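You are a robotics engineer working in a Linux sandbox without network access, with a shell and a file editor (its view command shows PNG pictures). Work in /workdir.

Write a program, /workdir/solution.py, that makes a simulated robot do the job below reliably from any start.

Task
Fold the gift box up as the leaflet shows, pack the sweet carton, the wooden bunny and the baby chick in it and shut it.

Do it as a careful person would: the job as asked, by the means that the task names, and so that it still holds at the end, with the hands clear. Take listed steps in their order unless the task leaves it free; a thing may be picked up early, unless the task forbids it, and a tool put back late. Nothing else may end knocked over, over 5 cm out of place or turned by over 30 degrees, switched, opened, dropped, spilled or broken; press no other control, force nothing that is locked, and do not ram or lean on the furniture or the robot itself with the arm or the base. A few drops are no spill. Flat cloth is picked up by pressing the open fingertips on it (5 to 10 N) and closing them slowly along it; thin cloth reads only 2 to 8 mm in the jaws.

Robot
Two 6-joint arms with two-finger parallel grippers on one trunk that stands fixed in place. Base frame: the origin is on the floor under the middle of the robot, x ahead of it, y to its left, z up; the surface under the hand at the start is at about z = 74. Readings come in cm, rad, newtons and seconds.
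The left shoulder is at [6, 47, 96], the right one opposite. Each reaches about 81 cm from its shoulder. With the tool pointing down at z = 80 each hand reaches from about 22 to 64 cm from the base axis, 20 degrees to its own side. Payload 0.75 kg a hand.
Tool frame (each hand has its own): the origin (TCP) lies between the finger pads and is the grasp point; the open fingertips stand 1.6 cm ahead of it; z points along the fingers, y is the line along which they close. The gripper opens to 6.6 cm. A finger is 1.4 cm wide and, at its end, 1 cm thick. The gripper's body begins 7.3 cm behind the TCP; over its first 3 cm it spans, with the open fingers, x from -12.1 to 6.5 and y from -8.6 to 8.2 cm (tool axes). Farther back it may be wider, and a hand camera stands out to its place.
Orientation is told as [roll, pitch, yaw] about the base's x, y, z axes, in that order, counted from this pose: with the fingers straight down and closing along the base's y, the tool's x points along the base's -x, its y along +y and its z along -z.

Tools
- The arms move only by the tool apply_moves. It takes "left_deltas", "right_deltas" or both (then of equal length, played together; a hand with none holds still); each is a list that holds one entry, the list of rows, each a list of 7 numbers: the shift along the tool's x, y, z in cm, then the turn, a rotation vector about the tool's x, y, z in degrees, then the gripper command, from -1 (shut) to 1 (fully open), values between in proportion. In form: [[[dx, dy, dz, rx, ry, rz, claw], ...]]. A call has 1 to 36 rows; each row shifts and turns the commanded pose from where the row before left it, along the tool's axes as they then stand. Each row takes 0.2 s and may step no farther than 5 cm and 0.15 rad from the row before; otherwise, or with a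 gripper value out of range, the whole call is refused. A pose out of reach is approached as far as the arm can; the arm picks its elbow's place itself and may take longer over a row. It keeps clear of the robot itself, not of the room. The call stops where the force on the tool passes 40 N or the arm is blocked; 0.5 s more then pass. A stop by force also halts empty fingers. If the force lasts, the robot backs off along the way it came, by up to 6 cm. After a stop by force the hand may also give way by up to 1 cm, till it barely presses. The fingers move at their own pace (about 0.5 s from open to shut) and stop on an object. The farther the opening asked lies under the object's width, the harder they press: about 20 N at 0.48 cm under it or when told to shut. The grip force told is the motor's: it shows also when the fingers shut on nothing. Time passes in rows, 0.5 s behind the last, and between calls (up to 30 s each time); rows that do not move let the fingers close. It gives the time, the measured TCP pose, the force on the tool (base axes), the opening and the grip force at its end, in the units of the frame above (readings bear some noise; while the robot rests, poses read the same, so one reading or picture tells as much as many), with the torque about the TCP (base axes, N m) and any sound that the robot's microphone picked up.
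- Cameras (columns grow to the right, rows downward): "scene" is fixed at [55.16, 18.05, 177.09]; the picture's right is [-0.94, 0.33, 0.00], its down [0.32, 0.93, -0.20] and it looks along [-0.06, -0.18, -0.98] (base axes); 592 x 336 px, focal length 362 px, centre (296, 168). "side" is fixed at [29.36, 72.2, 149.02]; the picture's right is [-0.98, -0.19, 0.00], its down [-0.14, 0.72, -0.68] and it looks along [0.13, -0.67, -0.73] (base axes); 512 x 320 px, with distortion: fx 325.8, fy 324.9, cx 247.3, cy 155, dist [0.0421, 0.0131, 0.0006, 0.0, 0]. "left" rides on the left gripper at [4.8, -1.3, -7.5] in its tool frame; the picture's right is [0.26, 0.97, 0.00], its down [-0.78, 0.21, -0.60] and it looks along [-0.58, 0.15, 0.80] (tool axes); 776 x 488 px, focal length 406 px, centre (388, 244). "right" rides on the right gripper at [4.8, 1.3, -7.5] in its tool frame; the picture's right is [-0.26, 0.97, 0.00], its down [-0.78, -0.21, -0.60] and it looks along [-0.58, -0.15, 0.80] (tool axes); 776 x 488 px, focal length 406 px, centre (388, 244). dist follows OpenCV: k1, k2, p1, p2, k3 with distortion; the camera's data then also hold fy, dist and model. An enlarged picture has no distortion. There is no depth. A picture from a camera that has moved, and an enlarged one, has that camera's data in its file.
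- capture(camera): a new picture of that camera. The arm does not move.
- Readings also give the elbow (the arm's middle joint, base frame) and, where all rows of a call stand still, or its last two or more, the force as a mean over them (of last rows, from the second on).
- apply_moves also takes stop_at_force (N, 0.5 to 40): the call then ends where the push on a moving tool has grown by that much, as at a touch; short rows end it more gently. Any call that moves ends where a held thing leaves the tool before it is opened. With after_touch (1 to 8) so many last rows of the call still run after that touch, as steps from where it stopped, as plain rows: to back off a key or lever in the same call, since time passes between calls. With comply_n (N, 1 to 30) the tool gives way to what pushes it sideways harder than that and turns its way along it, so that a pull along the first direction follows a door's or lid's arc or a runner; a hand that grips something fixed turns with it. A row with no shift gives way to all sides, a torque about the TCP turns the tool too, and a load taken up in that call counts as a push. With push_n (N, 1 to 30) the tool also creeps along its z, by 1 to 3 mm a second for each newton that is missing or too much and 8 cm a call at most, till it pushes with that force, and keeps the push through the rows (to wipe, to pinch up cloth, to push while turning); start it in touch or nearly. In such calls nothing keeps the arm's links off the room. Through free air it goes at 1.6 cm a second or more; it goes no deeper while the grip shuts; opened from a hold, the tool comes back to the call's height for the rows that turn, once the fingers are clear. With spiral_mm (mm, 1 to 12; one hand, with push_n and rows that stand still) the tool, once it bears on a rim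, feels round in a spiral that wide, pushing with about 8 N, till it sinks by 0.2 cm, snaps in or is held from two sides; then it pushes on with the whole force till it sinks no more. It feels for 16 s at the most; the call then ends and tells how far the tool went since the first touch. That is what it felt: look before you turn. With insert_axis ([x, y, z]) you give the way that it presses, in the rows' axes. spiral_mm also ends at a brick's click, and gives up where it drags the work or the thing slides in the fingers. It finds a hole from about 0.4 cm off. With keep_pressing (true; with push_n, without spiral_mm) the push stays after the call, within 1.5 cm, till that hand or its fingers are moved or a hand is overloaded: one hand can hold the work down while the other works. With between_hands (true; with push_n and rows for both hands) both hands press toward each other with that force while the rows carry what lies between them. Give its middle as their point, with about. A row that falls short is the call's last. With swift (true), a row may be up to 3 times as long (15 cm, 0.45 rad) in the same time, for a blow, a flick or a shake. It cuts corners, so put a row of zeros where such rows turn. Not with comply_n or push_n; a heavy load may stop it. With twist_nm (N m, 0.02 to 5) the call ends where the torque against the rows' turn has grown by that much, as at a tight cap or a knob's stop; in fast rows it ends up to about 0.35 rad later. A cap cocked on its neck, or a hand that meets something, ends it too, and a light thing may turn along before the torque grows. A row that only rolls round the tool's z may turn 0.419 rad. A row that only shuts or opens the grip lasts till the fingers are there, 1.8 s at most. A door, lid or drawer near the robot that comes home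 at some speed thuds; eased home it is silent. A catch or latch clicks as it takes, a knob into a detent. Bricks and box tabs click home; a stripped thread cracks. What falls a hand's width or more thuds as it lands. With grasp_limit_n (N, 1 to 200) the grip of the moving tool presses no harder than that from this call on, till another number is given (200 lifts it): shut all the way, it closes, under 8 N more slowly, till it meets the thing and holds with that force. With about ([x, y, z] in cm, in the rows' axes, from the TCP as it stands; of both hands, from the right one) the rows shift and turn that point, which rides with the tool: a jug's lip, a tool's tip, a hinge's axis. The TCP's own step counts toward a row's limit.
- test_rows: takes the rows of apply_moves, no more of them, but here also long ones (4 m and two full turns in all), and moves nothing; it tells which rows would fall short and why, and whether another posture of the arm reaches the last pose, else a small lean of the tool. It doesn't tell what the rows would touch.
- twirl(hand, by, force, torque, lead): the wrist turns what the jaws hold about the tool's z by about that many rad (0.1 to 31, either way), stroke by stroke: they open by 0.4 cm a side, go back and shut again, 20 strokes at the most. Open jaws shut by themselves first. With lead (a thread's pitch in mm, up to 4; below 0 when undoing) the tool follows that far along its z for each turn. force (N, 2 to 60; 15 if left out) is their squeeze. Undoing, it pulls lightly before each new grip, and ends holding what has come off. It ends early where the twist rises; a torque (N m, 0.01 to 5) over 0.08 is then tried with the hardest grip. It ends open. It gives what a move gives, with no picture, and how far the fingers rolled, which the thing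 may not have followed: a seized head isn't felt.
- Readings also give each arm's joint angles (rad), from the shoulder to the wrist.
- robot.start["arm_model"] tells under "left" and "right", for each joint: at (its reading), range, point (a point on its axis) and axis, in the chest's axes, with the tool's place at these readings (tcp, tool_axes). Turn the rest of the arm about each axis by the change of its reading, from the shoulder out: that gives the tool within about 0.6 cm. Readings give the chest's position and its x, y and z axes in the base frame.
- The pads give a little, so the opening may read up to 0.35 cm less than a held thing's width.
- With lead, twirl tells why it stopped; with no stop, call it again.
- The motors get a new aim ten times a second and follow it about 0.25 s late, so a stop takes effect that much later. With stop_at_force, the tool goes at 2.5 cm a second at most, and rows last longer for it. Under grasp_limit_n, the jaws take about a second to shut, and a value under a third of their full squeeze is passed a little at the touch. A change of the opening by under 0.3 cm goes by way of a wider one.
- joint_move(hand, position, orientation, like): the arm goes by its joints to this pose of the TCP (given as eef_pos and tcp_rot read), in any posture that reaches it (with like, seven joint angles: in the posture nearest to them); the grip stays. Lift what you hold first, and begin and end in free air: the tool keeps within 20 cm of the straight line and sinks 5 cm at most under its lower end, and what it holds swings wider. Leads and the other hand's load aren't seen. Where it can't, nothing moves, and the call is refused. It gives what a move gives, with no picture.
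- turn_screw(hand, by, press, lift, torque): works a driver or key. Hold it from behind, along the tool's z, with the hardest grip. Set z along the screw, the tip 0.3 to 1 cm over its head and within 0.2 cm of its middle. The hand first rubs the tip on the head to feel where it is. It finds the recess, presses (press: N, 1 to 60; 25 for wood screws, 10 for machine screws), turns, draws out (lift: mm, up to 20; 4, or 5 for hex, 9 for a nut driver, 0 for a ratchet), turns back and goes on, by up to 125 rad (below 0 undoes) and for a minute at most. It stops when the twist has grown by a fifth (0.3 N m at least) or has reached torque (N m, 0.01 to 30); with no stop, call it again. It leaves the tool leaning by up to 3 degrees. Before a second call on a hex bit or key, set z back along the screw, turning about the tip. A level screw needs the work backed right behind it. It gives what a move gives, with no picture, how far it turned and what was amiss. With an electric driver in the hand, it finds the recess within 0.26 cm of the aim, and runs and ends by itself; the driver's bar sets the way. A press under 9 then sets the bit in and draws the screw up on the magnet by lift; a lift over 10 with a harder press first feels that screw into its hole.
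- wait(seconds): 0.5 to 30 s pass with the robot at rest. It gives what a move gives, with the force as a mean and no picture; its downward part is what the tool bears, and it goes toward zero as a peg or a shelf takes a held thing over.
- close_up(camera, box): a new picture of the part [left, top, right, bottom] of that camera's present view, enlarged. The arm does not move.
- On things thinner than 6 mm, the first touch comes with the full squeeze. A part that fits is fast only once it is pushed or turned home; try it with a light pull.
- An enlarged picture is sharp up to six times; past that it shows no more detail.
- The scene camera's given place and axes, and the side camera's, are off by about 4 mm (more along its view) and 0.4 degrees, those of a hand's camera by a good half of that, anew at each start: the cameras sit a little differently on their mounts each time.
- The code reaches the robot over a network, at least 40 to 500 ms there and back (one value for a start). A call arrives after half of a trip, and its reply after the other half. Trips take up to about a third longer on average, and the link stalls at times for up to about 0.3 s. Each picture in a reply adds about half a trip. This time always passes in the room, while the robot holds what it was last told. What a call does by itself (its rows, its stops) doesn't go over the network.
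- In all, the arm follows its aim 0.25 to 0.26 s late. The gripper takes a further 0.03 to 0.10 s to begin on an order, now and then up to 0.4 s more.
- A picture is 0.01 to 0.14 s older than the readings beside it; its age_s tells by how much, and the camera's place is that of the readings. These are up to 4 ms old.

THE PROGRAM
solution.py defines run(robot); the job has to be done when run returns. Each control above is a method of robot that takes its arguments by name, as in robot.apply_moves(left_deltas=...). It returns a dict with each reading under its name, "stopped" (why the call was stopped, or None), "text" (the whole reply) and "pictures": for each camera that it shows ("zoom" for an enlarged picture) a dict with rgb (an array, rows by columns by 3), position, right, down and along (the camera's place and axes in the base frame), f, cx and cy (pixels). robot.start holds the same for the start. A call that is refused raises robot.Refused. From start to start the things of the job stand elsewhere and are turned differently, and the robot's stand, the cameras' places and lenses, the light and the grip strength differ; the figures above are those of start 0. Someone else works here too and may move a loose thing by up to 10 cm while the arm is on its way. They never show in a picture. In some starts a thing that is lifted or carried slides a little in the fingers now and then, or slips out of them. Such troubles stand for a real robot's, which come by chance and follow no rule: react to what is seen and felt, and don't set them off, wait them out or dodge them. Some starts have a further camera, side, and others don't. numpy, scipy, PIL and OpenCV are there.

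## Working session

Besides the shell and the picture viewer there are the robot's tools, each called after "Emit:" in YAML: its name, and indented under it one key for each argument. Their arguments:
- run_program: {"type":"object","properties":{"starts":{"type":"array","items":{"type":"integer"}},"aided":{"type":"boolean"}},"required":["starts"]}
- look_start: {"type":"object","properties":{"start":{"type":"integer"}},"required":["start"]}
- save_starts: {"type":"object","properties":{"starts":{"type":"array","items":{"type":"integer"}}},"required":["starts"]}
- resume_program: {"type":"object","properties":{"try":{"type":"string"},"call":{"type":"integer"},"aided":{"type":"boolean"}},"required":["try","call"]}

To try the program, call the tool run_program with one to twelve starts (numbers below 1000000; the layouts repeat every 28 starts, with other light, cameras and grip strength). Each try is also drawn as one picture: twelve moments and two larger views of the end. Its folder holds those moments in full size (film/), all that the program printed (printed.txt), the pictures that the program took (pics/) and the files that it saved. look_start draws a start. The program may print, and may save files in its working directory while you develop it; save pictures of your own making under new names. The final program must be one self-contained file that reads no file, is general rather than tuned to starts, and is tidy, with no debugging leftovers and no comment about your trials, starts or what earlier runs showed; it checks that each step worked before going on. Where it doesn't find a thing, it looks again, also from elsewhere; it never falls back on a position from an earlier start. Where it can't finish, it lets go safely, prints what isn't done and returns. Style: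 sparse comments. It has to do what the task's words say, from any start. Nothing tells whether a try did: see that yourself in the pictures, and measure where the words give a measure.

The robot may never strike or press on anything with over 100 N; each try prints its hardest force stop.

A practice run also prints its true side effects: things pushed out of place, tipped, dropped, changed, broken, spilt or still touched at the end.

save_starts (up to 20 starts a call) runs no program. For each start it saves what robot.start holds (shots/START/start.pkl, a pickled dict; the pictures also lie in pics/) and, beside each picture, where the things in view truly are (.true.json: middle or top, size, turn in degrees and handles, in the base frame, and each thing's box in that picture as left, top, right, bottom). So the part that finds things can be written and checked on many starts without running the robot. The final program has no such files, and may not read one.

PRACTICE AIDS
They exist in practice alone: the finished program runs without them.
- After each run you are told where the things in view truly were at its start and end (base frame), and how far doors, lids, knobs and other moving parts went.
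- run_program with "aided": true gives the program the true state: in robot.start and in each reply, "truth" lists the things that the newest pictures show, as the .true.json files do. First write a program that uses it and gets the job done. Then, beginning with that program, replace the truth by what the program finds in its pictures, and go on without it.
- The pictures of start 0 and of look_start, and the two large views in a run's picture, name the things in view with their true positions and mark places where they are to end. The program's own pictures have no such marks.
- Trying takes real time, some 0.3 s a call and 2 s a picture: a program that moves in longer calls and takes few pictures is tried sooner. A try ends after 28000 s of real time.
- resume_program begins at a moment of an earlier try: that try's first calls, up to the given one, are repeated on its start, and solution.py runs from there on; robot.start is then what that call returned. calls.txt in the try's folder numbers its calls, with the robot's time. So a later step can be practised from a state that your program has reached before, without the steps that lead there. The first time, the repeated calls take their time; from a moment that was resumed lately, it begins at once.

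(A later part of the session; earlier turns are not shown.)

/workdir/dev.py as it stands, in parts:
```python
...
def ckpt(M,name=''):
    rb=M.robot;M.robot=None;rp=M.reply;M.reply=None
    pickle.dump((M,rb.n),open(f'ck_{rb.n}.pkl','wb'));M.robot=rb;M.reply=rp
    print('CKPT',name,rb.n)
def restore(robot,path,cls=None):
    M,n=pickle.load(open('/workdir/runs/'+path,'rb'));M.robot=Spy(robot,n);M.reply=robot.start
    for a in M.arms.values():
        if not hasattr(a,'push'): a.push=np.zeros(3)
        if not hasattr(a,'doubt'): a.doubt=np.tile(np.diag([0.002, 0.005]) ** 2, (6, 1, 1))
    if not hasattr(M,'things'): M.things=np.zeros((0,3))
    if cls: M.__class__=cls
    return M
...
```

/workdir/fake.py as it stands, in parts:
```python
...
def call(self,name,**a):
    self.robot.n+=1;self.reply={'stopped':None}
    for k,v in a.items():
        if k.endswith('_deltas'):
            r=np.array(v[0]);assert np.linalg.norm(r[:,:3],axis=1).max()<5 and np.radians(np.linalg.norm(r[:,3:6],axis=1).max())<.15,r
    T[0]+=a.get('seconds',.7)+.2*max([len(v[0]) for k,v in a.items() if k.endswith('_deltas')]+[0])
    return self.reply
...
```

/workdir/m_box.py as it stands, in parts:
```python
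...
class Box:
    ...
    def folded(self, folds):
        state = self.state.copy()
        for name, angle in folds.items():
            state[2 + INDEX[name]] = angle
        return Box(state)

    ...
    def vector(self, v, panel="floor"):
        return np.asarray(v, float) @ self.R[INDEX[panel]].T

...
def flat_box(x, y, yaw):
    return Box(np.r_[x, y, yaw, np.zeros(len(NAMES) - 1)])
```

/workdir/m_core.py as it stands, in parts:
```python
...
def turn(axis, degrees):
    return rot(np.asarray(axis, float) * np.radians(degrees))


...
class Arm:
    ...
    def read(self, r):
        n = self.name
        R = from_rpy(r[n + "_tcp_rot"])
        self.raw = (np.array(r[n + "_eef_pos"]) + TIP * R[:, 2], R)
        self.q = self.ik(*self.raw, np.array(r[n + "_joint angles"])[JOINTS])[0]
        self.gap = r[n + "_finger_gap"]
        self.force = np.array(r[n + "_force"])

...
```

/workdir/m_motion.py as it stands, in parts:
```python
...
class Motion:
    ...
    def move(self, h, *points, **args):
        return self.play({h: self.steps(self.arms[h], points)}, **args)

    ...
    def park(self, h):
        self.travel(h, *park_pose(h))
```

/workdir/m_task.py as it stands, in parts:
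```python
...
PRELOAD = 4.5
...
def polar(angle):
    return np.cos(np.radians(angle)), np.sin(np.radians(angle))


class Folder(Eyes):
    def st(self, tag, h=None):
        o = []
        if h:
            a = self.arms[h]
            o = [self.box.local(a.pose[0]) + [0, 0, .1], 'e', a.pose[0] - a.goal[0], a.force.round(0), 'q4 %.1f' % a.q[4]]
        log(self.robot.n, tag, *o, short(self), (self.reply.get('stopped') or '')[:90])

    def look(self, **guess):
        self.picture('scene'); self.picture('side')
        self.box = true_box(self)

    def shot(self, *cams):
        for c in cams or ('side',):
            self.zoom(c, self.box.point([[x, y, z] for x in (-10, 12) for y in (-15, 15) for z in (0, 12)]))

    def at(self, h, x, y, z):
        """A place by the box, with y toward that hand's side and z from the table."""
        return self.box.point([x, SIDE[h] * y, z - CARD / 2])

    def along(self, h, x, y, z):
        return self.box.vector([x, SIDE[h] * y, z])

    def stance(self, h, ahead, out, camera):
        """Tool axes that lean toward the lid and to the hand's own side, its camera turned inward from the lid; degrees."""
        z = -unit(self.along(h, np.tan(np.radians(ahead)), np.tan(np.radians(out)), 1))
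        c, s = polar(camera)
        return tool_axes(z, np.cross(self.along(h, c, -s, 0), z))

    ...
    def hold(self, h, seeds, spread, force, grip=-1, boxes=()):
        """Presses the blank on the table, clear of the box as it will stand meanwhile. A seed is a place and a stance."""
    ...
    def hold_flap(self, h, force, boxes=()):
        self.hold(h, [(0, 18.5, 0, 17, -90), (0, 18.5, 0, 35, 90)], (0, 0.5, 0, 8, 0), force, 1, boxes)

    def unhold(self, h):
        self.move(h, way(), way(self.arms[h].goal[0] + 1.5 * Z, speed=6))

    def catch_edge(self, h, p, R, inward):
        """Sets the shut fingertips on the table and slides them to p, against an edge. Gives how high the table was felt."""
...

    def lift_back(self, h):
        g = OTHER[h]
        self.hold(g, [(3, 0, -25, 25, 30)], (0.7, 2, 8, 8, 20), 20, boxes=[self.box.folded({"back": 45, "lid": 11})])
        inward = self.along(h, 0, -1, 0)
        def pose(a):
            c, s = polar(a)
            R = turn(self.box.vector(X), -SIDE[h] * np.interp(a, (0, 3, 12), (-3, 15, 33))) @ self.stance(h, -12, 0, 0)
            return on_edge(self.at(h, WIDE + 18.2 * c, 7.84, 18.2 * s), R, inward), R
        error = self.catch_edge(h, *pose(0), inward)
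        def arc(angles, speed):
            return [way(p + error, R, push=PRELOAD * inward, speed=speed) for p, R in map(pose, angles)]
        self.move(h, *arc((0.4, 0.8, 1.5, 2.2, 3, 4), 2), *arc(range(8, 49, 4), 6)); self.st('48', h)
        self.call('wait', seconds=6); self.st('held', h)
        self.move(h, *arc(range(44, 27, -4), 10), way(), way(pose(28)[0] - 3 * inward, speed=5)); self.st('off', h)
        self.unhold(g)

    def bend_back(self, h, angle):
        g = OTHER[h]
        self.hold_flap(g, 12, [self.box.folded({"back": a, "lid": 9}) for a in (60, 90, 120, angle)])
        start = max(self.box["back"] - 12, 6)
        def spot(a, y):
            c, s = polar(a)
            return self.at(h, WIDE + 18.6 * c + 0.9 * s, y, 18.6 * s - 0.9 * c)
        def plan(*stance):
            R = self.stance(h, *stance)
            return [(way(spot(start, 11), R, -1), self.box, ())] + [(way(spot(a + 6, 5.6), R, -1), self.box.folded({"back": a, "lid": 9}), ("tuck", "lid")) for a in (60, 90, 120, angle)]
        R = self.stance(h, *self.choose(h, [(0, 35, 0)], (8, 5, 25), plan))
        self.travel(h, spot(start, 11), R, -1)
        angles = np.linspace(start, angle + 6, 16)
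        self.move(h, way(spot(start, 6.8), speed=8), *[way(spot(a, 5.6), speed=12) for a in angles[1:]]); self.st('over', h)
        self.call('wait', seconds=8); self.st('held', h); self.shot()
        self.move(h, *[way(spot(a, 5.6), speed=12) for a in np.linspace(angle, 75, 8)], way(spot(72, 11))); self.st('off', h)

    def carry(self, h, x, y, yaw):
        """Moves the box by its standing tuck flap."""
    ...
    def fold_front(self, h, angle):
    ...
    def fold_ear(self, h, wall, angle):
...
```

```bash
cd /workdir && cat m_vision.py m_cal.py fake.py why.py lg
```

```text
from m_box import *

# ---------------------------------------------------------------- pictures


def sample(image, uv, outside=0.0):
    return map_coordinates(image, [uv[..., 1] - 0.5, uv[..., 0] - 0.5], order=1, cval=outside)


class View:
    def __init__(self, picture, pose=None):
        self.rgb = picture["rgb"]
        self.f, self.centre = picture["f"], np.array([picture["cx"], picture["cy"]])
        self.size = np.array(self.rgb.shape[1::-1])
        self.p, self.R = pose or told_pose(picture)
        smooth = cv2.GaussianBlur(self.rgb.astype(np.float32), (0, 0), 0.8)
        r, g, b = np.moveaxis(smooth, 2, 0)
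        self.smooth = smooth
        self.magenta = r + b - 2 * g
        self.light = np.log(g + 8)
        lr, lb = np.log((r + 6) / (g + 6)), np.log((b + 6) / (g + 6))
        self.pink = ((lr + lb > 0.17) & (lr > 0.1) & (r > 45)).astype(np.float32)
        self.wood = ((lb < -0.13) & (lr + lb < 0.1) & (r > 50)).astype(np.float32)

    def project(self, P, pose=None):
        p, R = pose or (self.p, self.R)
        d = (np.asarray(P, float) - p) @ R
        return self.centre + self.f * d[..., :2] / np.maximum(d[..., 2:], 0.1)

    def rays(self, uv):
        d = (np.asarray(uv, float) - self.centre) / self.f
        return np.concatenate([d, np.ones_like(d[..., :1])], -1) @ self.R.T

    def on_level(self, uv, z):
        d = self.rays(uv)
        return self.p + d * (z - self.p[2]) / d[..., 2:]


def told_pose(picture):
    axes = np.column_stack([picture["right"], picture["down"], picture["along"]])
    return np.array(picture["position"], float), Rotation.from_matrix(axes).as_matrix()


def shifted(pose, d):
    return pose[0] + d[:3], rot(d[3:]) @ pose[1]


def find_blank(view):
    """Matches the flat blank's shape to the pink on the table. Gives the box and the share of it that is seen."""
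    cells = 2
    gx, gy = np.meshgrid(np.arange(-20, 100, 1 / cells), np.arange(-70, 80, 1 / cells), indexing="ij")
    uv = view.project(np.dstack([gx, gy, np.full(gx.shape, TABLE + CARD)]))
    pink, wood = sample(view.pink, uv), sample(view.wood, uv)
    tx, ty = np.meshgrid(*[np.arange(-30 * cells, 30 * cells + 1) / cells] * 2, indexing="ij")
    best = (-np.inf,)
    for yaw in range(-180, 180, 3):
        c, s = np.cos(np.radians(yaw)), np.sin(np.radians(yaw))
        shape = (label_at(c * tx + s * ty, c * ty - s * tx) >= 0).astype(np.float32)
        score = cv2.matchTemplate(pink - wood, shape, cv2.TM_CCORR) / shape.sum()
        i, j = np.unravel_index(score.argmax(), score.shape)
        if score[i, j] > best[0]:
            best = (score[i, j], gx[i, j] + 30, gy[i, j] + 30, yaw)
    return flat_box(*best[1:]), best[0]


def seen_edges(view, box):
    """The box's edge points in sight: index, side of the card, pixel, outward normal, what lies beyond."""
    k = np.arange(len(EDGE_AT))
    R = box.R[EDGE_PANEL]
    P = box.edges(k, np.zeros(len(k)))
    along, out = np.einsum("nij,nj->ni", R, EDGE_ALONG), np.einsum("nij,nj->ni", R, EDGE_OUT)
    u = view.project(P)
    t = view.project(P + 0.01 * along) - u
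    n = unit(np.c_[t[:, 1], -t[:, 0]] + 1e-12)
    n *= np.where(((view.project(P + 0.01 * out) - u) * n).sum(1) < 0, -1, 1)[:, None]
    lift = CARD / 2 * np.sign(((view.project(P + 0.01 * R[:, :, 2]) - u) * n).sum(1))
    lift = np.where(LIFT, lift, CARD / 2 * np.sign(((view.p - P) * R[:, :, 2]).sum(1)))
    depth = (P - view.p) @ view.R[:, 2]
    reach = (0.3 * view.f / np.maximum(depth, 1))[:, None]
    first = box.cast(view.p, view.rays(u - 0.3 * reach * n))[1]
    inside = box.cast(view.p, view.rays(u - reach * n))[0]
    beyond = box.cast(view.p, view.rays(u + reach * n))[0]
    ok = (depth > 3) & (first > depth - 0.5) & (inside >= 0) & (u > 4).all(1) & (u < view.size - 4).all(1)
    ok &= np.linalg.norm(t, axis=1) > 0.3 * 0.01 * view.f / np.maximum(depth, 1)
    k, lift = k[ok], lift[ok]
    return k, lift, view.project(box.edges(k, lift)), n[ok], beyond[ok]


LIFT = True


def nearest_step(strength, t, reach):
    """Where along each line the strongest step lies, near ones preferred."""
    j = (strength * np.exp(-0.5 * (t / reach) ** 2)).argmax(1)
    w = np.where(np.abs(np.arange(len(t)) - j[:, None]) <= 2, np.maximum(strength, 0) ** 2, 0)
    return w @ t / (w.sum(1) + 1e-9), strength[np.arange(len(j)), j] > 0


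def outline_points(view, u, n, reach, beyond):
    t = np.arange(-reach - 3, reach + 3.01, 0.5)
    line = u[:, None] + n[:, None] * t[:, None]
    pink, other, m = sample(view.pink, line), sample(beyond, line), sample(view.magenta, line)
    strength = np.where((pink[:, :-12] > 0.9) & (other[:, 12:] > 0.9), m[:, 4:-8] - m[:, 8:-4], 0)
    d, ok = nearest_step(strength, t[6:-6], reach)
    return u + n * d[:, None], ok


def locate_camera(view, box, search):
    """Fits the camera's pose to the flat blank. Gives the pose and its covariance, or None."""
    told = (view.p, view.R)
    d = np.zeros(6)
    flat = np.flatnonzero(label_at(*(EDGE_AT + 0.9 * EDGE_OUT).T[:2]) < 0)
    if search:
        score = cv2.GaussianBlur(view.pink - view.wood, (0, 0), 4)
        inner, outer = (box.point(EDGE_AT[flat[::2]] + s * EDGE_OUT[flat[::2]]) for s in (-0.9, 0.9))
        shifts = np.stack(np.meshgrid(*[np.arange(-search, search + 1, 5)] * 2), -1).reshape(-1, 1, 2)
        best = -np.inf
        for roll in np.radians(np.arange(-10, 11, 2.5)):
            for ahead in (-2, 0, 2):
                trial = np.r_[ahead * view.R[:, 2], roll * view.R[:, 2]]
                pose = shifted(told, trial)
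                s = (sample(score, view.project(inner, pose) + shifts) - sample(score, view.project(outer, pose) + shifts)).sum(1)
                if s.max() > best:
                    best, (du, dv) = s.max(), shifts[s.argmax(), 0] / view.f
                    d = trial + np.r_[0, 0, 0, dv * view.R[:, 0] - du * view.R[:, 1]]
    for reach in (20, 16, 12, 8, 5, 3, 3):
        view.p, view.R = shifted(told, d)
        k, lift, u, n, _ = seen_edges(view, box)
        target, ok = outline_points(view, u, n, reach, view.wood)
        ok &= np.isin(k, flat)
        if ok.sum() < 40:
            return None
        P, target, n = box.edges(k[ok], lift[ok]), target[ok], n[ok]
        fit = least_squares(lambda d: np.r_[((view.project(P, shifted(told, d)) - target) * n).sum(1), 0.1 * d[:3]],
                            d, loss="cauchy", f_scale=max(0.5, reach / 6))
        d = fit.x
    if np.median(np.abs(fit.fun)) > 0.5 or np.percentile(np.abs(fit.fun), 85) > 1.2:
        return None
    view.p, view.R = shifted(told, d)
    view.quality = (int(ok.sum()), np.median(np.abs(fit.fun)).round(3))
    return (view.p, view.R), 0.4 ** 2 * np.linalg.inv(fit.jac.T @ fit.jac)
from m_vision import *
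from m_motion import *

# ---------------------------------------------------------------- calibration



def pose_error(a, b):
    return np.r_[a[0] - b[0], cv2.Rodrigues(a[1] @ b[1].T)[0].ravel()]


def adjust(arms, fixed, sightings):
    """Fits the joints' offsets, the cameras' mounts and the blank's places to camera poses seen in the blank's frame.

    A sighting is (camera, joint readings, number of the blank's place, box as assumed, pose, covariance)."""
    places = sorted({s[2] for s in sightings})
    first = [next(s[3] for s in sightings if s[2] == k).state[:3] for k in places]
    cameras = list(HANDS) + list(fixed)
    noise = np.diag([0.03] * 3 + [0.001] * 3) ** 2
    whiten = [np.linalg.inv(np.linalg.cholesky(s[5] + noise)) for s in sightings]
    spread = np.r_[np.tile([0.02, 0.02, 0.03, 0.06, 0.06, 0.06], 2), np.tile([0.15] * 3 + [0.004] * 3, 2),
                   np.tile([0.5] * 3 + [0.007] * 3, len(fixed)), np.tile([5, 5, 10], len(places))]

    def parts(x):
        x = x * spread
        n = 12 + 6 * len(cameras)
        return dict(zip(HANDS, x[:12].reshape(2, 6))), dict(zip(cameras, x[12:n].reshape(-1, 6))), x[n:].reshape(-1, 3) + first

    def residuals(x):
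        offsets, mounts, blanks = parts(x)
        out = []
        for (name, q, k, box, seen, _), W in zip(sightings, whiten):
            if name in arms:
                p, R = arms[name].fk(q + offsets[name])
                mount = shifted(arms[name].told_mount, mounts[name])
                p, R = p + R @ mount[0], R @ mount[1]
            else:
                p, R = shifted(fixed[name], mounts[name])
            bx, by, yaw = blanks[places.index(k)]
            back = turn(Z, box.state[2] - yaw)
            out.append(W @ pose_error((back @ (p - [bx, by, 0]) + [*box.state[:2], 0], back @ R), seen))
        return np.r_[np.concatenate(out), x]

    fit = least_squares(residuals, np.zeros(len(spread)))
    fit = least_squares(residuals, fit.x, loss="soft_l1", f_scale=2.0)
    offsets, mounts, blanks = parts(fit.x)
    for h, arm in arms.items():
        arm.offset = offsets[h]
        arm.mount = shifted(arm.told_mount, mounts[h])
    misses = np.linalg.norm(fit.fun[:6 * len(sightings)].reshape(-1, 6), axis=1)
    return {name: shifted(fixed[name], mounts[name]) for name in fixed}, flat_box(*blanks[-1]), misses, mounts


class Eyes(Motion):
    def __init__(self, robot):
        super().__init__(robot)
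        self.told = {name: told_pose(pic) for name, pic in robot.start["pictures"].items() if name not in HANDS}
        self.lenses = {name: View(robot.start["pictures"][name]) for name in self.told}
        self.fixed = dict(self.told)
        self.sightings = []
        self.place = 0
        self.box = None

    def picture(self, name):
        pic = self.call("capture", camera=name)["pictures"][name]
        return View(pic, self.arms[name].camera() if name in HANDS else self.fixed[name])

    def zoom(self, name, points, margin=6):
        """An enlarged picture of a fixed camera that holds these points, or None if they are out of its view."""
        lens = self.lenses[name]
        uv = lens.project(points, self.fixed[name])
        lo, hi = uv.min(0) - margin, uv.max(0) + margin
        span = lens.size * np.clip(((hi - lo) / lens.size).max(), 1 / 6, 1)
        if ((lo + hi) / 2 < 0).any() or ((lo + hi) / 2 > lens.size).any():
            return None
        lo = np.clip((lo + hi - span) / 2, 0, lens.size - span)
        pic = self.call("close_up", camera=name, box=[int(round(v)) for v in (*lo, *(lo + span))])["pictures"]["zoom"]
        return View(pic, self.fixed[name])

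    def park_pose(self, h):
        return np.array([29, SIDE[h] * 50, 100.0]), turn(Z, -SIDE[h] * 20) @ DOWN

    def sight(self, name):
        view = self.picture(name) if name in HANDS else self.zoom(name, self.box.point(EDGE_AT))
        found = view and locate_camera(view, self.box, 100 if name in HANDS else 20)
        if found:
            self.sightings.append((name, self.arms[name].q.copy() if name in HANDS else None, self.place, self.box, *found))
        return bool(found)

    def viewpoint(self, h, yaw, lean, roll, distance):
        """A pose from which the hand's camera looks at the blank's middle."""
        arm, s = self.arms[h], SIDE[h]
        R = turn(Z, -s * yaw) @ turn(Y, -lean) @ turn(X, -s * roll) @ DOWN
        aim = R @ arm.mount[1] @ unit([0, -0.15, 1])
        p = self.box.point([5, 0, 0]) - distance * aim - R @ arm.mount[0]
        return p + Z * max(0, TABLE + 12 - p[2]), R, 1.0

    def calibrate(self):
        for h in HANDS:
            arm = self.arms[h]
            for spec in ((45, -10, 0, 33), (10, -15, 25, 33), (45, 10, 15, 30), (85, 5, -10, 33), (110, -15, -25, 33), (60, -25, -25, 30), (30, -20, -15, 36), (0, 5, 30, 30)):
                p, R, g = self.viewpoint(h, *spec)
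                if arm.ik(p, R, arm.q + arm.offset)[1] > 0.01 or np.linalg.norm(p - 19.5 * R[:, 2] - arm.points[1]) > 58:
                    print('skip', h, spec)
                    continue
                self.move(**{h: [(p, R, g)]})
                print(h, spec, p, self.sight(h), arm.pose[0] - arm.goal[0], (arm.q - arm.q_goal) * 1000, arm.lead * 1000)
            self.move(**{h: [self.park_pose(h)]})
        self.fixed, self.box, misses, mounts = adjust(self.arms, self.told, self.sightings)
        print(misses, self.box.state[:3], [np.degrees(a.offset) for a in self.arms.values()], {k: (v[:3], np.degrees(v[3:])) for k, v in mounts.items()})
"""offline dry run of solution.py: ideal robot, checks reach / row limits"""
import sys,pickle,os,importlib.util,numpy as np
sys.path.insert(0,'/workdir');os.makedirs('/tmp/fk',exist_ok=True);os.chdir('/tmp/fk');open('log.txt','w')
import m_task,dev,m_motion
from m_task import *
def call(self,name,**a):
    self.robot.n+=1;self.reply={'stopped':None}
    for k,v in a.items():
        if k.endswith('_deltas'):
            r=np.array(v[0]);assert np.linalg.norm(r[:,:3],axis=1).max()<5 and np.radians(np.linalg.norm(r[:,3:6],axis=1).max())<.15,r
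    T[0]+=a.get('seconds',.7)+.2*max([len(v[0]) for k,v in a.items() if k.endswith('_deltas')]+[0])
    return self.reply
import why
T=[0];op=Motion.play
def play(self,plans,**a):
    op(self,plans,**a)
    for h,s in plans.items():
        arm=self.arms[h];arm.q=arm.q_goal.copy();o=self.arms[OTHER[h]]
        oc=arm_cloud(o,o.q_goal+o.offset,o.grip)
        c=min(clearance(arm,q,g,oc,2) for q,g,_ in s);Q=np.array([q for q,_,_ in s])
        print(self.robot.n,h[0],len(s),'clr %.1f'%c,'q4 %.2f..%.2f'%(Q[:,4].min(),Q[:,4].max()),'dq %.2f'%np.abs(np.diff(Q,axis=0)).max(initial=0),arm.q.round(1),self.box.local(arm.goal[0]).round(1))
Motion.call=call;Motion.play=play
def look(self,**g): self.box=self.box.folded({k.replace('_',' '):v for k,v in g.items()})
m_task.true_box=lambda M:M.box
Folder.look=look;m_task.log=print
for n in('shot','picture','st'): setattr(Folder,n,lambda *a,**k:None)
class R: start={};Refused=Exception
spec=importlib.util.spec_from_file_location('s','/workdir/solution.py');m=importlib.util.module_from_spec(spec);spec.loader.exec_module(m);m.run(R());print('time',T)
"""patch Folder.choose so that it prints the worst clearance along the chosen plan"""
import m_task,os
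from m_task import *
oc=Folder.choose
def explain(self,h,option,plan):
    arm=self.arms[h];q=None;o=[]
    for (p,R,grip,*_),box,touched in plan(*option):
        q,miss=self.posture(arm,p,R) if q is None else arm.ik(p,R,q)
        if miss>.02: o.append('X');continue
        lim=np.minimum(q-arm.limits[:,0],arm.limits[:,1]-q)
        c=min(clearance(arm,q,grip,self.obstacles(h,box,touched),2),clearance(arm,q,grip,self.obstacles(h,box),6))
        who=''
        if c<1:
            cs={n:clearance(arm,q,grip,box_cloud(box,[m for m in NAMES if m!=n]),6 if n in touched else 2) for n in NAMES}
            cs['env']=clearance(arm,q,grip,self.things,2)-.001
            oa=self.arms[OTHER[h]];cs['arm']=clearance(arm,q,grip,arm_cloud(oa,oa.q_goal+oa.offset,oa.grip),2)+.001
            who=min(cs,key=cs.get).replace('left ','l').replace('right ','r').replace(' ','')
        o.append('%.1f%s'%(c,who)+(' L%d'%lim.argmin() if lim.min()<.3 else '')+(' q2' if q[2]<.55 else '')+(' S%.2f'%q[4] if abs(q[4])<.33 else ''))
    print('      ',' | '.join(o))
def choose(self,h,seeds,spread,plan,**k):
    try: r=oc(self,h,seeds,spread,plan,tries=int(os.environ.get('TRIES',200)))
    except Failed:
        for s in seeds: explain(self,h,s,plan)
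        raise
    if not any(np.allclose(r,s) for s in seeds): explain(self,h,r,plan)
    return r
Folder.choose=choose
#!/bin/bash
d=$(ls -d /workdir/runs/* | tail -1); n=$(basename $d | cut -c1-3)
for r in /workdir/runs/${n}_*; do echo $r; cat $r/log.txt | cut -c1-${1:-220}; done; date +%T
```

View /workdir/start0/pics/000_scene.png

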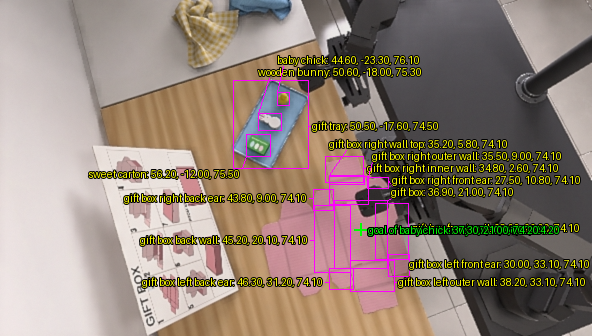

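```bash
cd /workdir && python - <<'E'
import re
s=open('m_task.py').read()
a=s.index("    def lift_back");b=s.index("    def bend_back")
s=s[:a]+'''    def lift_back(self, h):
        """Raises back wall, lid and tuck flap as one, by the flap's side edge."""
        inward, ahead = self.along(h, 0, -1, 0), self.box.vector(X)
        def pose(a, lean=-14):
            c, s = polar(a)
            ce, se = polar(a + min(a / 4, 3))
            R = turn(self.box.vector([ce, 0, se]), -SIDE[h] * np.interp(a, (0, 3, 20, 36), (-1, 12, 15, 35))) @ self.stance(h, lean, 0, -12)
            return self.at(h, WIDE + 17.7 * c, 7.84, 17.7 * s) - R[:, 1] * np.sign(R[:, 1] @ inward) + 0.7 * R[:, 0] * np.sign(R[:, 0] @ ahead), R
        error = self.catch_edge(h, *pose(0), inward)
        def arc(angles, speed):
            return [way(p + error, R, push=PRELOAD * inward, speed=speed) for p, R in map(pose, angles)]
        self.move(h, *arc((0.6, 1.6, 3, 6, 10, 15, 20, 25, 30, 35, 40, 44), 12)); self.st('44', h)
        self.call('wait', seconds=6); self.st('held', h)
        self.move(h, *arc((36, 28), 12), way(), way(pose(28)[0] - 3 * inward)); self.st('off', h)

'''+s[b:]
open('m_task.py','w').write(s)
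E
cat > solution.py <<'E'
import sys; sys.path.insert(0,'/workdir')
from m_task import *
@wrap
def run(robot,H):
    M=H['M']=restore(robot,'007_start5/ck_28.pkl',Folder)
    M.look()
    M.hold('right', [(3, 0, -25, 25, 30)], (0.7, 2, 8, 8, 20), 20, boxes=[M.box.folded({"back": 45, "lid": 11})])
    for _ in range(3):
        M.box=flat_box(*M.box.state[:3])
        M.lift_back('left');M.look(back=20)
        if M.box['back']>14: break
    M.unhold('right');ckpt(M)
    assert M.box['back']>14
    M.bend_back('left',143);M.look(back=86);ckpt(M)
    assert M.box['back']>70
    M.unhold('right');M.park('right');M.carry('left',39.5,10,0);M.look();ckpt(M);M.hold_flap('right',14)
    M.fold_front('left',147);M.look(front=88);ckpt(M)
    assert M.box['front']>70
    M.fold_ear('left','back',148);M.look(left_back_ear=88)
    M.fold_ear('left','front',152);M.look(left_front_ear=90);ckpt(M)
    M.unhold('right');M.hold_flap('left',12)
    M.fold_ear('right','back',148);M.look(right_back_ear=88)
    M.fold_ear('right','front',152);M.look(right_front_ear=90)
    M.unhold('left');M.park('left');M.park('right');M.look();M.shot('side','scene')
E
cp solution.py sol_a.py; python fake.py | tail -50 | cut -c1-150
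```

```text
40 l 5 clr 2.8 q4 0.80..0.95 dq 0.10 [ 0.3  1.   1.2  0.6  0.9 -0. ] [23.9 11.   1.6]
41 l 33 clr 2.8 q4 0.39..1.00 dq 0.11 [ 0.9  0.1  2.3  1.   0.4 -0. ] [-10.1   5.6  10.3]
43 l 18 clr 5.0 q4 0.44..0.96 dq 0.08 [0.4 0.3 1.7 0.6 1.  0.1] [12.  11.  17.3]
CKPT  43
44 r 3 clr 2.4 q4 0.59..0.62 dq 0.02 [0.8 0.6 1.8 0.4 0.6 2. ] [ -0.  -18.5   1.8]
45 r 18 clr 5.0 q4 0.67..1.42 dq 0.16 [-0.1 -0.4  2.1  0.   1.4 -0.4] [ -8.2 -55.4  25.9]
   chose left [15.  3.] room 1.5 score 1.5
46 l 20 clr 5.0 q4 1.03..1.57 dq 0.10 [ 0.7  0.4  1.3  0.2  1.4 -0.8] [ 7.   4.8 24.2]
47 l 9 clr 5.0 q4 1.18..1.33 dq 0.04 [ 0.7  0.5  1.4  0.2  1.2 -0.9] [ 6.6  3.  17.4]
48 l 11 clr 5.0 q4 1.21..1.37 dq 0.03 [ 0.6  0.5  1.1  0.2  1.4 -1. ] [11.3  4.6 20.4]
49 l 13 clr 5.0 q4 1.29..1.48 dq 0.04 [ 0.6  0.5  1.1  0.2  1.5 -1. ] [11.9  6.3 24.2]
CKPT  49
   chose right [  0.   18.5   0.   17.  -90. ] room 1.5 score 1.5
50 r 19 clr 3.6 q4 0.69..1.37 dq 0.16 [0.8 0.7 1.6 0.4 0.7 2.1] [ -0.  -18.5   1.5]
51 r 4 clr 2.4 q4 0.67..0.68 dq 0.01 [0.8 0.7 1.6 0.4 0.7 2.1] [ -0.  -18.5   0.3]
52 l 15 clr 1.4 q4 0.74..1.69 dq 0.13 [ 1.   0.5  1.9 -0.   0.7 -0.6] [-12.9   4.5   1. ]
53 l 3 clr 1.4 q4 0.71..0.72 dq 0.01 [ 1.   0.5  1.9 -0.   0.7 -0.6] [-12.9   4.5  -0. ]
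54 l 6 clr 1.7 q4 0.71..0.72 dq 0.01 [ 1.   0.5  1.9 -0.   0.7 -0.6] [-12.3   4.5  -0. ]
55 l 6 clr 0.7 q4 0.65..0.71 dq 0.07 [ 1.1  0.5  2.  -0.2  0.6 -0.4] [-12.1   4.5   1.4]
56 l 17 clr 1.1 q4 0.64..0.72 dq 0.02 [ 0.9  0.5  1.8 -0.4  0.6 -0.4] [-2.3  4.5  2.5]
58 l 9 clr 3.9 q4 0.64..0.79 dq 0.04 [ 1.   0.4  1.9 -0.3  0.8 -0.4] [-7.8  4.5  7.9]
CKPT  58
   chose left [  3.  45.  82. -24.  59.  70.] room 0.9 score 0.9
59 l 17 clr 3.3 q4 0.81..1.10 dq 0.16 [ 0.3  0.7  1.7  1.   0.9 -1.9] [ 8.2 12.   2.8]
60 l 15 clr 1.5 q4 0.78..0.90 dq 0.12 [ 0.4  0.7  2.1  1.9  0.8 -2.5] [2.6 6.1 3.1]
62 l 6 clr 1.9 q4 0.78..0.83 dq 0.15 [ 0.3  0.6  2.   1.2  0.8 -2.1] [ 2.5 11.4  3.2]
   chose left [ -8.5  18.3 130.4   0.3  18.2 163.8] room 0.9 score 0.9
       0.9lfrontear S0.26 | 3.0 S0.28 | 2.8 S0.32 | 2.5 | 1.5 | 1.1 | 0.9lwing | 0.9front
63 l 16 clr 3.4 q4 0.26..0.90 dq 0.12 [ 0.7  0.3  2.3  0.6  0.3 -2.2] [-8.  12.   2.9]
64 l 15 clr 3.4 q4 0.27..0.59 dq 0.05 [ 0.7  0.5  1.9  0.4  0.6 -2.5] [-2.8  5.9  3. ]
66 l 6 clr 4.8 q4 0.39..0.58 dq 0.07 [ 0.6  0.4  2.1  0.4  0.4 -2.2] [-2.4 11.6  3.1]
CKPT  66
67 r 3 clr 2.4 q4 0.67..0.70 dq 0.02 [0.8 0.7 1.6 0.4 0.7 2.1] [ -0.  -18.5   1.8]
   chose left [  0.   18.5   0.   17.  -90. ] room 1.5 score 1.5
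69 l 39 clr 3.6 q4 0.48..0.74 dq 0.11 [0.4 0.4 2.1 0.4 0.6 1.5] [ 0.  18.5  1.5]
70 l 4 clr 2.4 q4 0.55..0.57 dq 0.02 [0.4 0.5 2.1 0.5 0.5 1.5] [ 0.  18.5  0.3]
   chose right [  3.  45.  82. -24.  59.  70.] room 0.9 score 0.9
71 r 31 clr 3.3 q4 0.75..0.83 dq 0.15 [ 0.6  0.9  1.3  1.1  0.8 -1.4] [  8.2 -12.    2.8]
72 r 15 clr 1.5 q4 0.50..0.76 dq 0.14 [ 0.8  0.9  1.6  2.2  0.5 -2.3] [ 2.6 -6.1  3.1]
74 r 6 clr 1.9 q4 0.50..0.62 dq 0.17 [ 0.7  0.8  1.6  1.3  0.6 -1.6] [  2.5 -11.4   3.2]
   chose right [-18.5  18.8 144.5   0.3  16.7 187.4] room 1.3 score 1.2
       1.3 | 1.5 | 1.6 | 2.4 | 2.5 | 1.7 | 1.5 | 1.3
75 r 18 clr 1.5 q4 0.38..0.68 dq 0.13 [ 1.1  0.6  1.8 -0.3  0.4 -1. ] [ -7.8 -12.1   2.9]
76 r 20 clr 1.5 q4 0.37..0.92 dq 0.20 [ 1.   0.9  1.1  0.3  0.9 -2.4] [-2.5 -6.   3. ]
78 r 11 clr 4.1 q4 0.47..0.88 dq 0.12 [ 1.   0.7  1.6 -0.1  0.5 -1.5] [ -2.4 -11.5   3.1]
79 l 3 clr 2.4 q4 0.55..0.59 dq 0.02 [0.4 0.4 2.1 0.4 0.6 1.5] [-0.  18.5  1.8]
80 l 19 clr 5.0 q4 0.63..1.42 dq 0.13 [-0.  -0.4  2.1 -0.1  1.4 -0.3] [-9.5 38.  25.9]
81 r 21 clr 5.0 q4 0.52..1.42 dq 0.06 [-0.1 -0.4  2.1  0.   1.4 -0.4] [ -9.5 -58.   25.9]
CKPT end 81
time [201.80000000000007]
```

Emit:
resume_program:
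  try: "007_start5"
  call: 28
  aided: true

```text
start 5: the program ran to its end; ended at 192 s after 55 calls; force stops 0; side effects: gift box right inner is still touched; picture: runs/030_start5/film.png
truly, at the start (base frame, cm): gift box middle [34.9, 8.1, 74.1], turned -87.0 degrees; sweet carton middle [54.2, -16.2, 75.5], turned -12.0 degrees; gift box inside top [35.3, 8.1, 74.2], turned -87.0 degrees; wooden bunny middle [52.9, -24.3, 75.3], turned -102.0 degrees; baby chick middle [50.8, -32.0, 76.1], turned -12.0 degrees; gift box right inner wall middle [35.8, -10.4, 74.1], turned to 0.0 degrees (shut 90.0, open 0.0); gift box right wall top middle [35.6, -7.2, 74.1], turned to 0.0 degrees (shut 90.0, open 0.0); gift box right outer wall middle [35.5, -4.0, 74.1], turned to -0.0 degrees (shut 90.0, open 0.0); gift tray middle [52.5, -24.0, 74.5], turned -12.0 degrees; gift box right back ear middle [43.6, -2.7, 74.1], turned to 0.0 degrees (shut 90.0, open 0.0); gift box right front ear middle [27.2, -3.5, 74.1], turned to -0.0 degrees (shut 90.0, open 0.0); gift box front wall middle [26.6, 7.7, 74.1], turned to 0.0 degrees (shut 90.0, open 0.0); gift box right lid wing middle [52.1, -1.6, 74.1], turned to 0.0 degrees (shut 90.0, open 0.0); gift box left front ear middle [26.2, 18.9, 74.1], turned to -0.0 degrees (shut 90.0, open 0.0); gift box left outer wall middle [34.3, 20.2, 74.1], turned to -0.0 degrees (shut 90.0, open 0.0); gift box back wall middle [43.2, 8.5, 74.1], turned to -0.0 degrees (shut 90.0, open 0.0)
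truly, at the end (base frame, cm): gift box middle [45.7, 8.1, 74.1], turned -107.0 degrees; sweet carton middle [54.2, -16.2, 75.5], turned -12.0 degrees; gift box inside top [46.1, 8.0, 74.2], turned -107.0 degrees; wooden bunny middle [52.9, -24.3, 75.3], turned -102.0 degrees; baby chick middle [50.8, -32.0, 76.1], turned -12.0 degrees; gift box right inner wall middle [40.4, -9.6, 74.1], turned to 0.8 degrees (shut 90.0, open 0.0); gift box right wall top middle [41.3, -6.6, 74.1], turned to -0.4 degrees (shut 90.0, open 0.0); gift box right outer wall middle [42.2, -3.5, 74.1], turned to -0.4 degrees (shut 90.0, open 0.0); gift box right back ear middle [48.1, -4.3, 76.9], turned to -1.2 degrees (shut 90.0, open 0.0); gift box right front ear middle [34.6, -0.3, 74.2], turned to 1.2 degrees (shut 90.0, open 0.0); gift box front wall middle [37.7, 10.5, 74.1], turned to 0.3 degrees (shut 90.0, open 0.0); gift box right lid wing middle [49.3, -3.9, 85.4], turned to 0.4 degrees (shut 90.0, open 0.0); gift box left front ear middle [41.0, 21.2, 74.1], turned to 0.4 degrees (shut 90.0, open 0.0); gift box back wall middle [51.3, 6.4, 77.1], turned to 79.6 degrees (shut 90.0, open 0.0); gift tray middle [52.5, -24.0, 74.5], turned -12.0 degrees; gift box left outer wall middle [49.1, 19.7, 74.1], turned to 0.2 degrees (shut 90.0, open 0.0)
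truly, parts that move: gift box right inner wall turns from 90 (shut) to 0 (open) degrees: 0 at the start, -0.2 to 1.9 on the way, 0.8 at the end; gift box right wall top turns from 90 (shut) to 0 (open) degrees: 0 at the start, -0.6 to 2.3 on the way, -0.4 at the end; gift box right outer wall turns from 90 (shut) to 0 (open) degrees: -0 at the start, -0.4 to 7 on the way, -0.4 at the end; gift box right back ear turns from 90 (shut) to 0 (open) degrees: 0 at the start, -8.9 to 0 on the way, -1.2 at the end; gift box right front ear turns from 90 (shut) to 0 (open) degrees: -0 at the start, -0 to 5.8 on the way, 1.2 at the end; gift box front wall turns from 90 (shut) to 0 (open) degrees: 0 at the start, 0 to 1.1 on the way, 0.3 at the end; gift box right lid wing turns from 90 (shut) to 0 (open) degrees: 0 at the start, 0 to 0.4 on the way, 0.4 at the end; gift box left front ear turns from 90 (shut) to 0 (open) degrees: -0 at the start, -0 to 0.4 on the way, 0.4 at the end
CKPT  53
CKPT  62
CKPT  70
CKPT  83
Traceback (most recent call last):
  File "/workdir/dev.py", line 42, in run
    try: f(robot,H)
         ~^^^^^^^^^
  File "solution.py", line 18, in run
    assert M.box['front']>70
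           ^^^^^^^^^^^^^^^^^
AssertionError

CKPT end 83
```

```bash
cd /workdir && ./lg 200
```

```text
/workdir/runs/030_start5
   chose right [  3.   0. -25.  25.  30.] room 1.3 score 1.3
32 hold [3.14 0.12 0.81] e [0.13 0.13 0.07] [ 3.  2. 20.] q4 0.4 F-0 B0 L-0 T? l:e0,0 s0,-0,0 w? r:e0,0 s0,-0,? w? [34.9, 8.1, 74.1] 3 t0 
37 down [23.69  9.51  0.31] e [ 0.19 -0.04  0.18] [-1.  1.  8.] q4 0.9 F-0 B0 L-0 T-0 l:e0,0 s0,-0,0 w-0 r:e0,0 s0,-0,? w? [34.9, 8.1, 74.1] 3 t0 
38 caught [23.28  8.4   0.34] e [-0.2  -0.58  0.03] [-1.  4.  1.] q4 0.9 F-0 B0 L0 T0 l:e0,0 s0,-0,0 w0 r:e0,0 s0,-0,? w? [34.9, 8.1, 74.1] 2 t0 
39 44 [18.52  8.03 12.25] e [-0.43 -0.61  0.07] [ 6.  1. -3.] q4 0.8 F0 B38 L11 T-0 l:e0,0 s0,-0,0 w0 r:e0,0 s0,-0,? w? [34.9, 8.1, 74.1] 2 t0 
40 held [18.44  8.02 12.35] e [-0.5  -0.63  0.17] [ 4. -0. -2.] q4 0.8 F0 B38 L10 T-0 l:e0,0 s0,-0,0 w0 r:e0,0 s0,-0,? w? [34.9, 8.1, 74.1] 2 t0 
41 off [21.57 11.9   8.07] e [-0.11  0.09  0.05] [ 5. -2. -2.] q4 0.7 F0 B12 L-1 T1 l:e0,0 s0,-0,0 w0 r:e0,0 s0,-0,? w? [34.9, 8.1, 74.1] 2 t0 
46 down [23.31  9.55  0.3 ] e [-0.19 -0.02  0.17] [-8.  5. 12.] q4 0.9 F0 B12 L-1 T1 l:e0,0 s0,-0,0 w0 r:e0,0 s0,-0,? w? [34.9, 8.1, 74.1] 2 t0 
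47 caught [23.56  9.06  0.3 ] e [ 0.05  0.1  -0.  ] [-6.  8.  3.] q4 1.0 F0 B12 L-1 T1 l:e0,0 s0,-0,0 w0 r:e0,0 s0,-0,? w? [34.9, 8.1, 74.1] 1 t0 
48 44 [18.22  7.65 12.05] e [-0.73 -0.99 -0.12] [ 5. -1. -3.] q4 0.8 F0 B42 L8 T-1 l:e0,0 s0,-0,0 w0 r:e0,0 s0,-0,? w? [34.9, 8.1, 74.1] 1 t0 
49 held [18.11  7.64 12.13] e [-0.83 -1.   -0.03] [ 3. -1. -3.] q4 0.8 F0 B43 L8 T-1 l:e0,0 s0,-0,0 w0 r:e0,0 s0,-0,? w? [34.9, 8.1, 74.1] 1 t0 
50 off [21.58 12.08  7.89] e [-0.11  0.28 -0.13] [ 6. -2. -1.] q4 0.7 F0 B16 L-0 T-0 l:e0,0 s0,-0,0 w0 r:e0,0 s0,-0,? w? [34.9, 8.1, 74.1] 1 t0 
   chose right [  0.   18.5   0.   17.  -90. ] room 1.3 score 1.3
55 hold [ -0.11 -18.67   0.45] e [-0.11 -0.17  0.05] [-3. -1. 16.] q4 0.6 F0 B16 L-0 T-0 l:e0,0 s0,-0,0 w0 r:e0,0 s-0,-0,0 w0 [35.0, 8.1, 74.1] 1 t0 
   chose left [-7.1 34.9 -1.8] room 1.2 score 1.1
57 over [-9.47  6.21 10.56] e [0.65 0.62 0.21] [3. 1. 2.] q4 0.3 F0 B16 L17 T-0 l:e0,0 s0,-0,0 w0 r:e6,-8 s7,2,1 w0 [34.9, 7.9, 76.1] 1 t10 
58 held [-9.68  6.23 10.46] e [0.44 0.64 0.11] [1. 2. 0.] q4 0.3 F0 B16 L16 T-0 l:e0,0 s0,-0,0 w0 r:e6,-9 s7,2,1 w0 [34.8, 8.0, 76.0] 1 t10 
60 off [11.97 11.35 17.55] e [0.02 0.35 0.13] [ 3. -2. -2.] q4 0.8 F0 B81 L6 T2 l:e0,-1 s0,-0,0 w0 r:e1,-1 s-0,-1,1 w0 [34.8, 8.1, 74.1] 1 t0 
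   chose left [15.  3.] room 1.5 score 1.5
66 pinched [ 6.8   3.09 17.19] e [-0.13  0.08 -0.3 ] [ 1. -1.  4.] q4 1.2 F0 B81 L6 T1 l:e0,-1 s0,0,0 w0 r:e1,-1 s0,-0,0 w0 [34.7, 8.1, 74.1] 0 t0 
67 carried [11.76  4.94 20.31] e [ 0.03  0.25 -0.17] [-4.  3. -1.] q4 1.3 F0 B73 L4 T-0 l:e0,-1 s0,0,0 w0 r:e1,-1 s0,-0,0 w0 [40.1, 10.2, 76.2] 0 t10 
68 off [12.01  6.75 24.07] e [ 0.05  0.24 -0.18] [ 0. -0. -2.] q4 1.4 F0 B82 L4 T-0 l:e0,-1 s0,0,0 w0 r:e1,-1 s0,-0,0 w0 [40.1, 10.1, 74.1] 0 t0 
   chose right [  0.   18.5   0.   17.  -90. ] room 1.5 score 1.5
72 hold [ -0.02 -18.28   0.47] e [-0.02  0.22  0.07] [-1. -1. 16.] q4 0.7 F0 B82 L4 T-0 l:e0,-1 s0,0,0 w0 r:e1,-1 s-0,-0,0 w0 [40.1, 10.1, 74.1] 0 t0 
75 down [-13.13   4.7    0.02] e [-0.2   0.2  -0.03] [-1.  2.  9.] q4 0.7 F0 B82 L4 T-0 l:e0,-1 s0,0,0 w0 r:e1,-1 s-0,-0,0 w0 [40.1, 10.1, 74.1] 0 t0 
76 caught [-11.57   4.87   0.1 ] e [0.75 0.37 0.08] [-3.  4.  1.] q4 0.7 F0 B82 L4 T-0 l:e0,-1 s0,0,0 w0 r:e1,-1 s0,-0,0 w0 [40.5, 10.0, 74.1] -1 t0 
77 15 [-11.36   4.75   1.58] e [0.78 0.25 0.15] [ 0. -3. -2.] q4 0.6 F1 B82 L4 T-0 l:e0,-1 s0,0,0 w0 r:e1,-1 s1,2,2 w0 [40.7, 10.0, 75.3] -2 t5 
78 over [-2.17  4.51  2.6 ] e [0.1  0.01 0.04] [-2.  2.  0.] q4 0.6 F0 B80 L4 T-0 l:e0,-1 s0,-0,0 w0 r:e1,-1 s-0,-0,1 w0 [45.7, 8.1, 74.1] -17 t0 
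79 held [-2.08  4.48  2.61] e [ 0.18 -0.02  0.05] [-1.  2. -0.] q4 0.6 F0 B80 L4 T-0 l:e0,-1 s0,-0,0 w0 r:e1,-1 s-0,-0,1 w0 [45.7, 8.1, 74.1] -17 t0 
81 off [-7.78  4.42  8.13] e [ 0.02 -0.08  0.13] [-0.  0. -2.] q4 0.8 F0 B80 L4 T-0 l:e0,-1 s0,-0,0 w0 r:e1,-1 s-0,-0,1 w0 [45.7, 8.1, 74.1] -17 t0 
11:09:07
```

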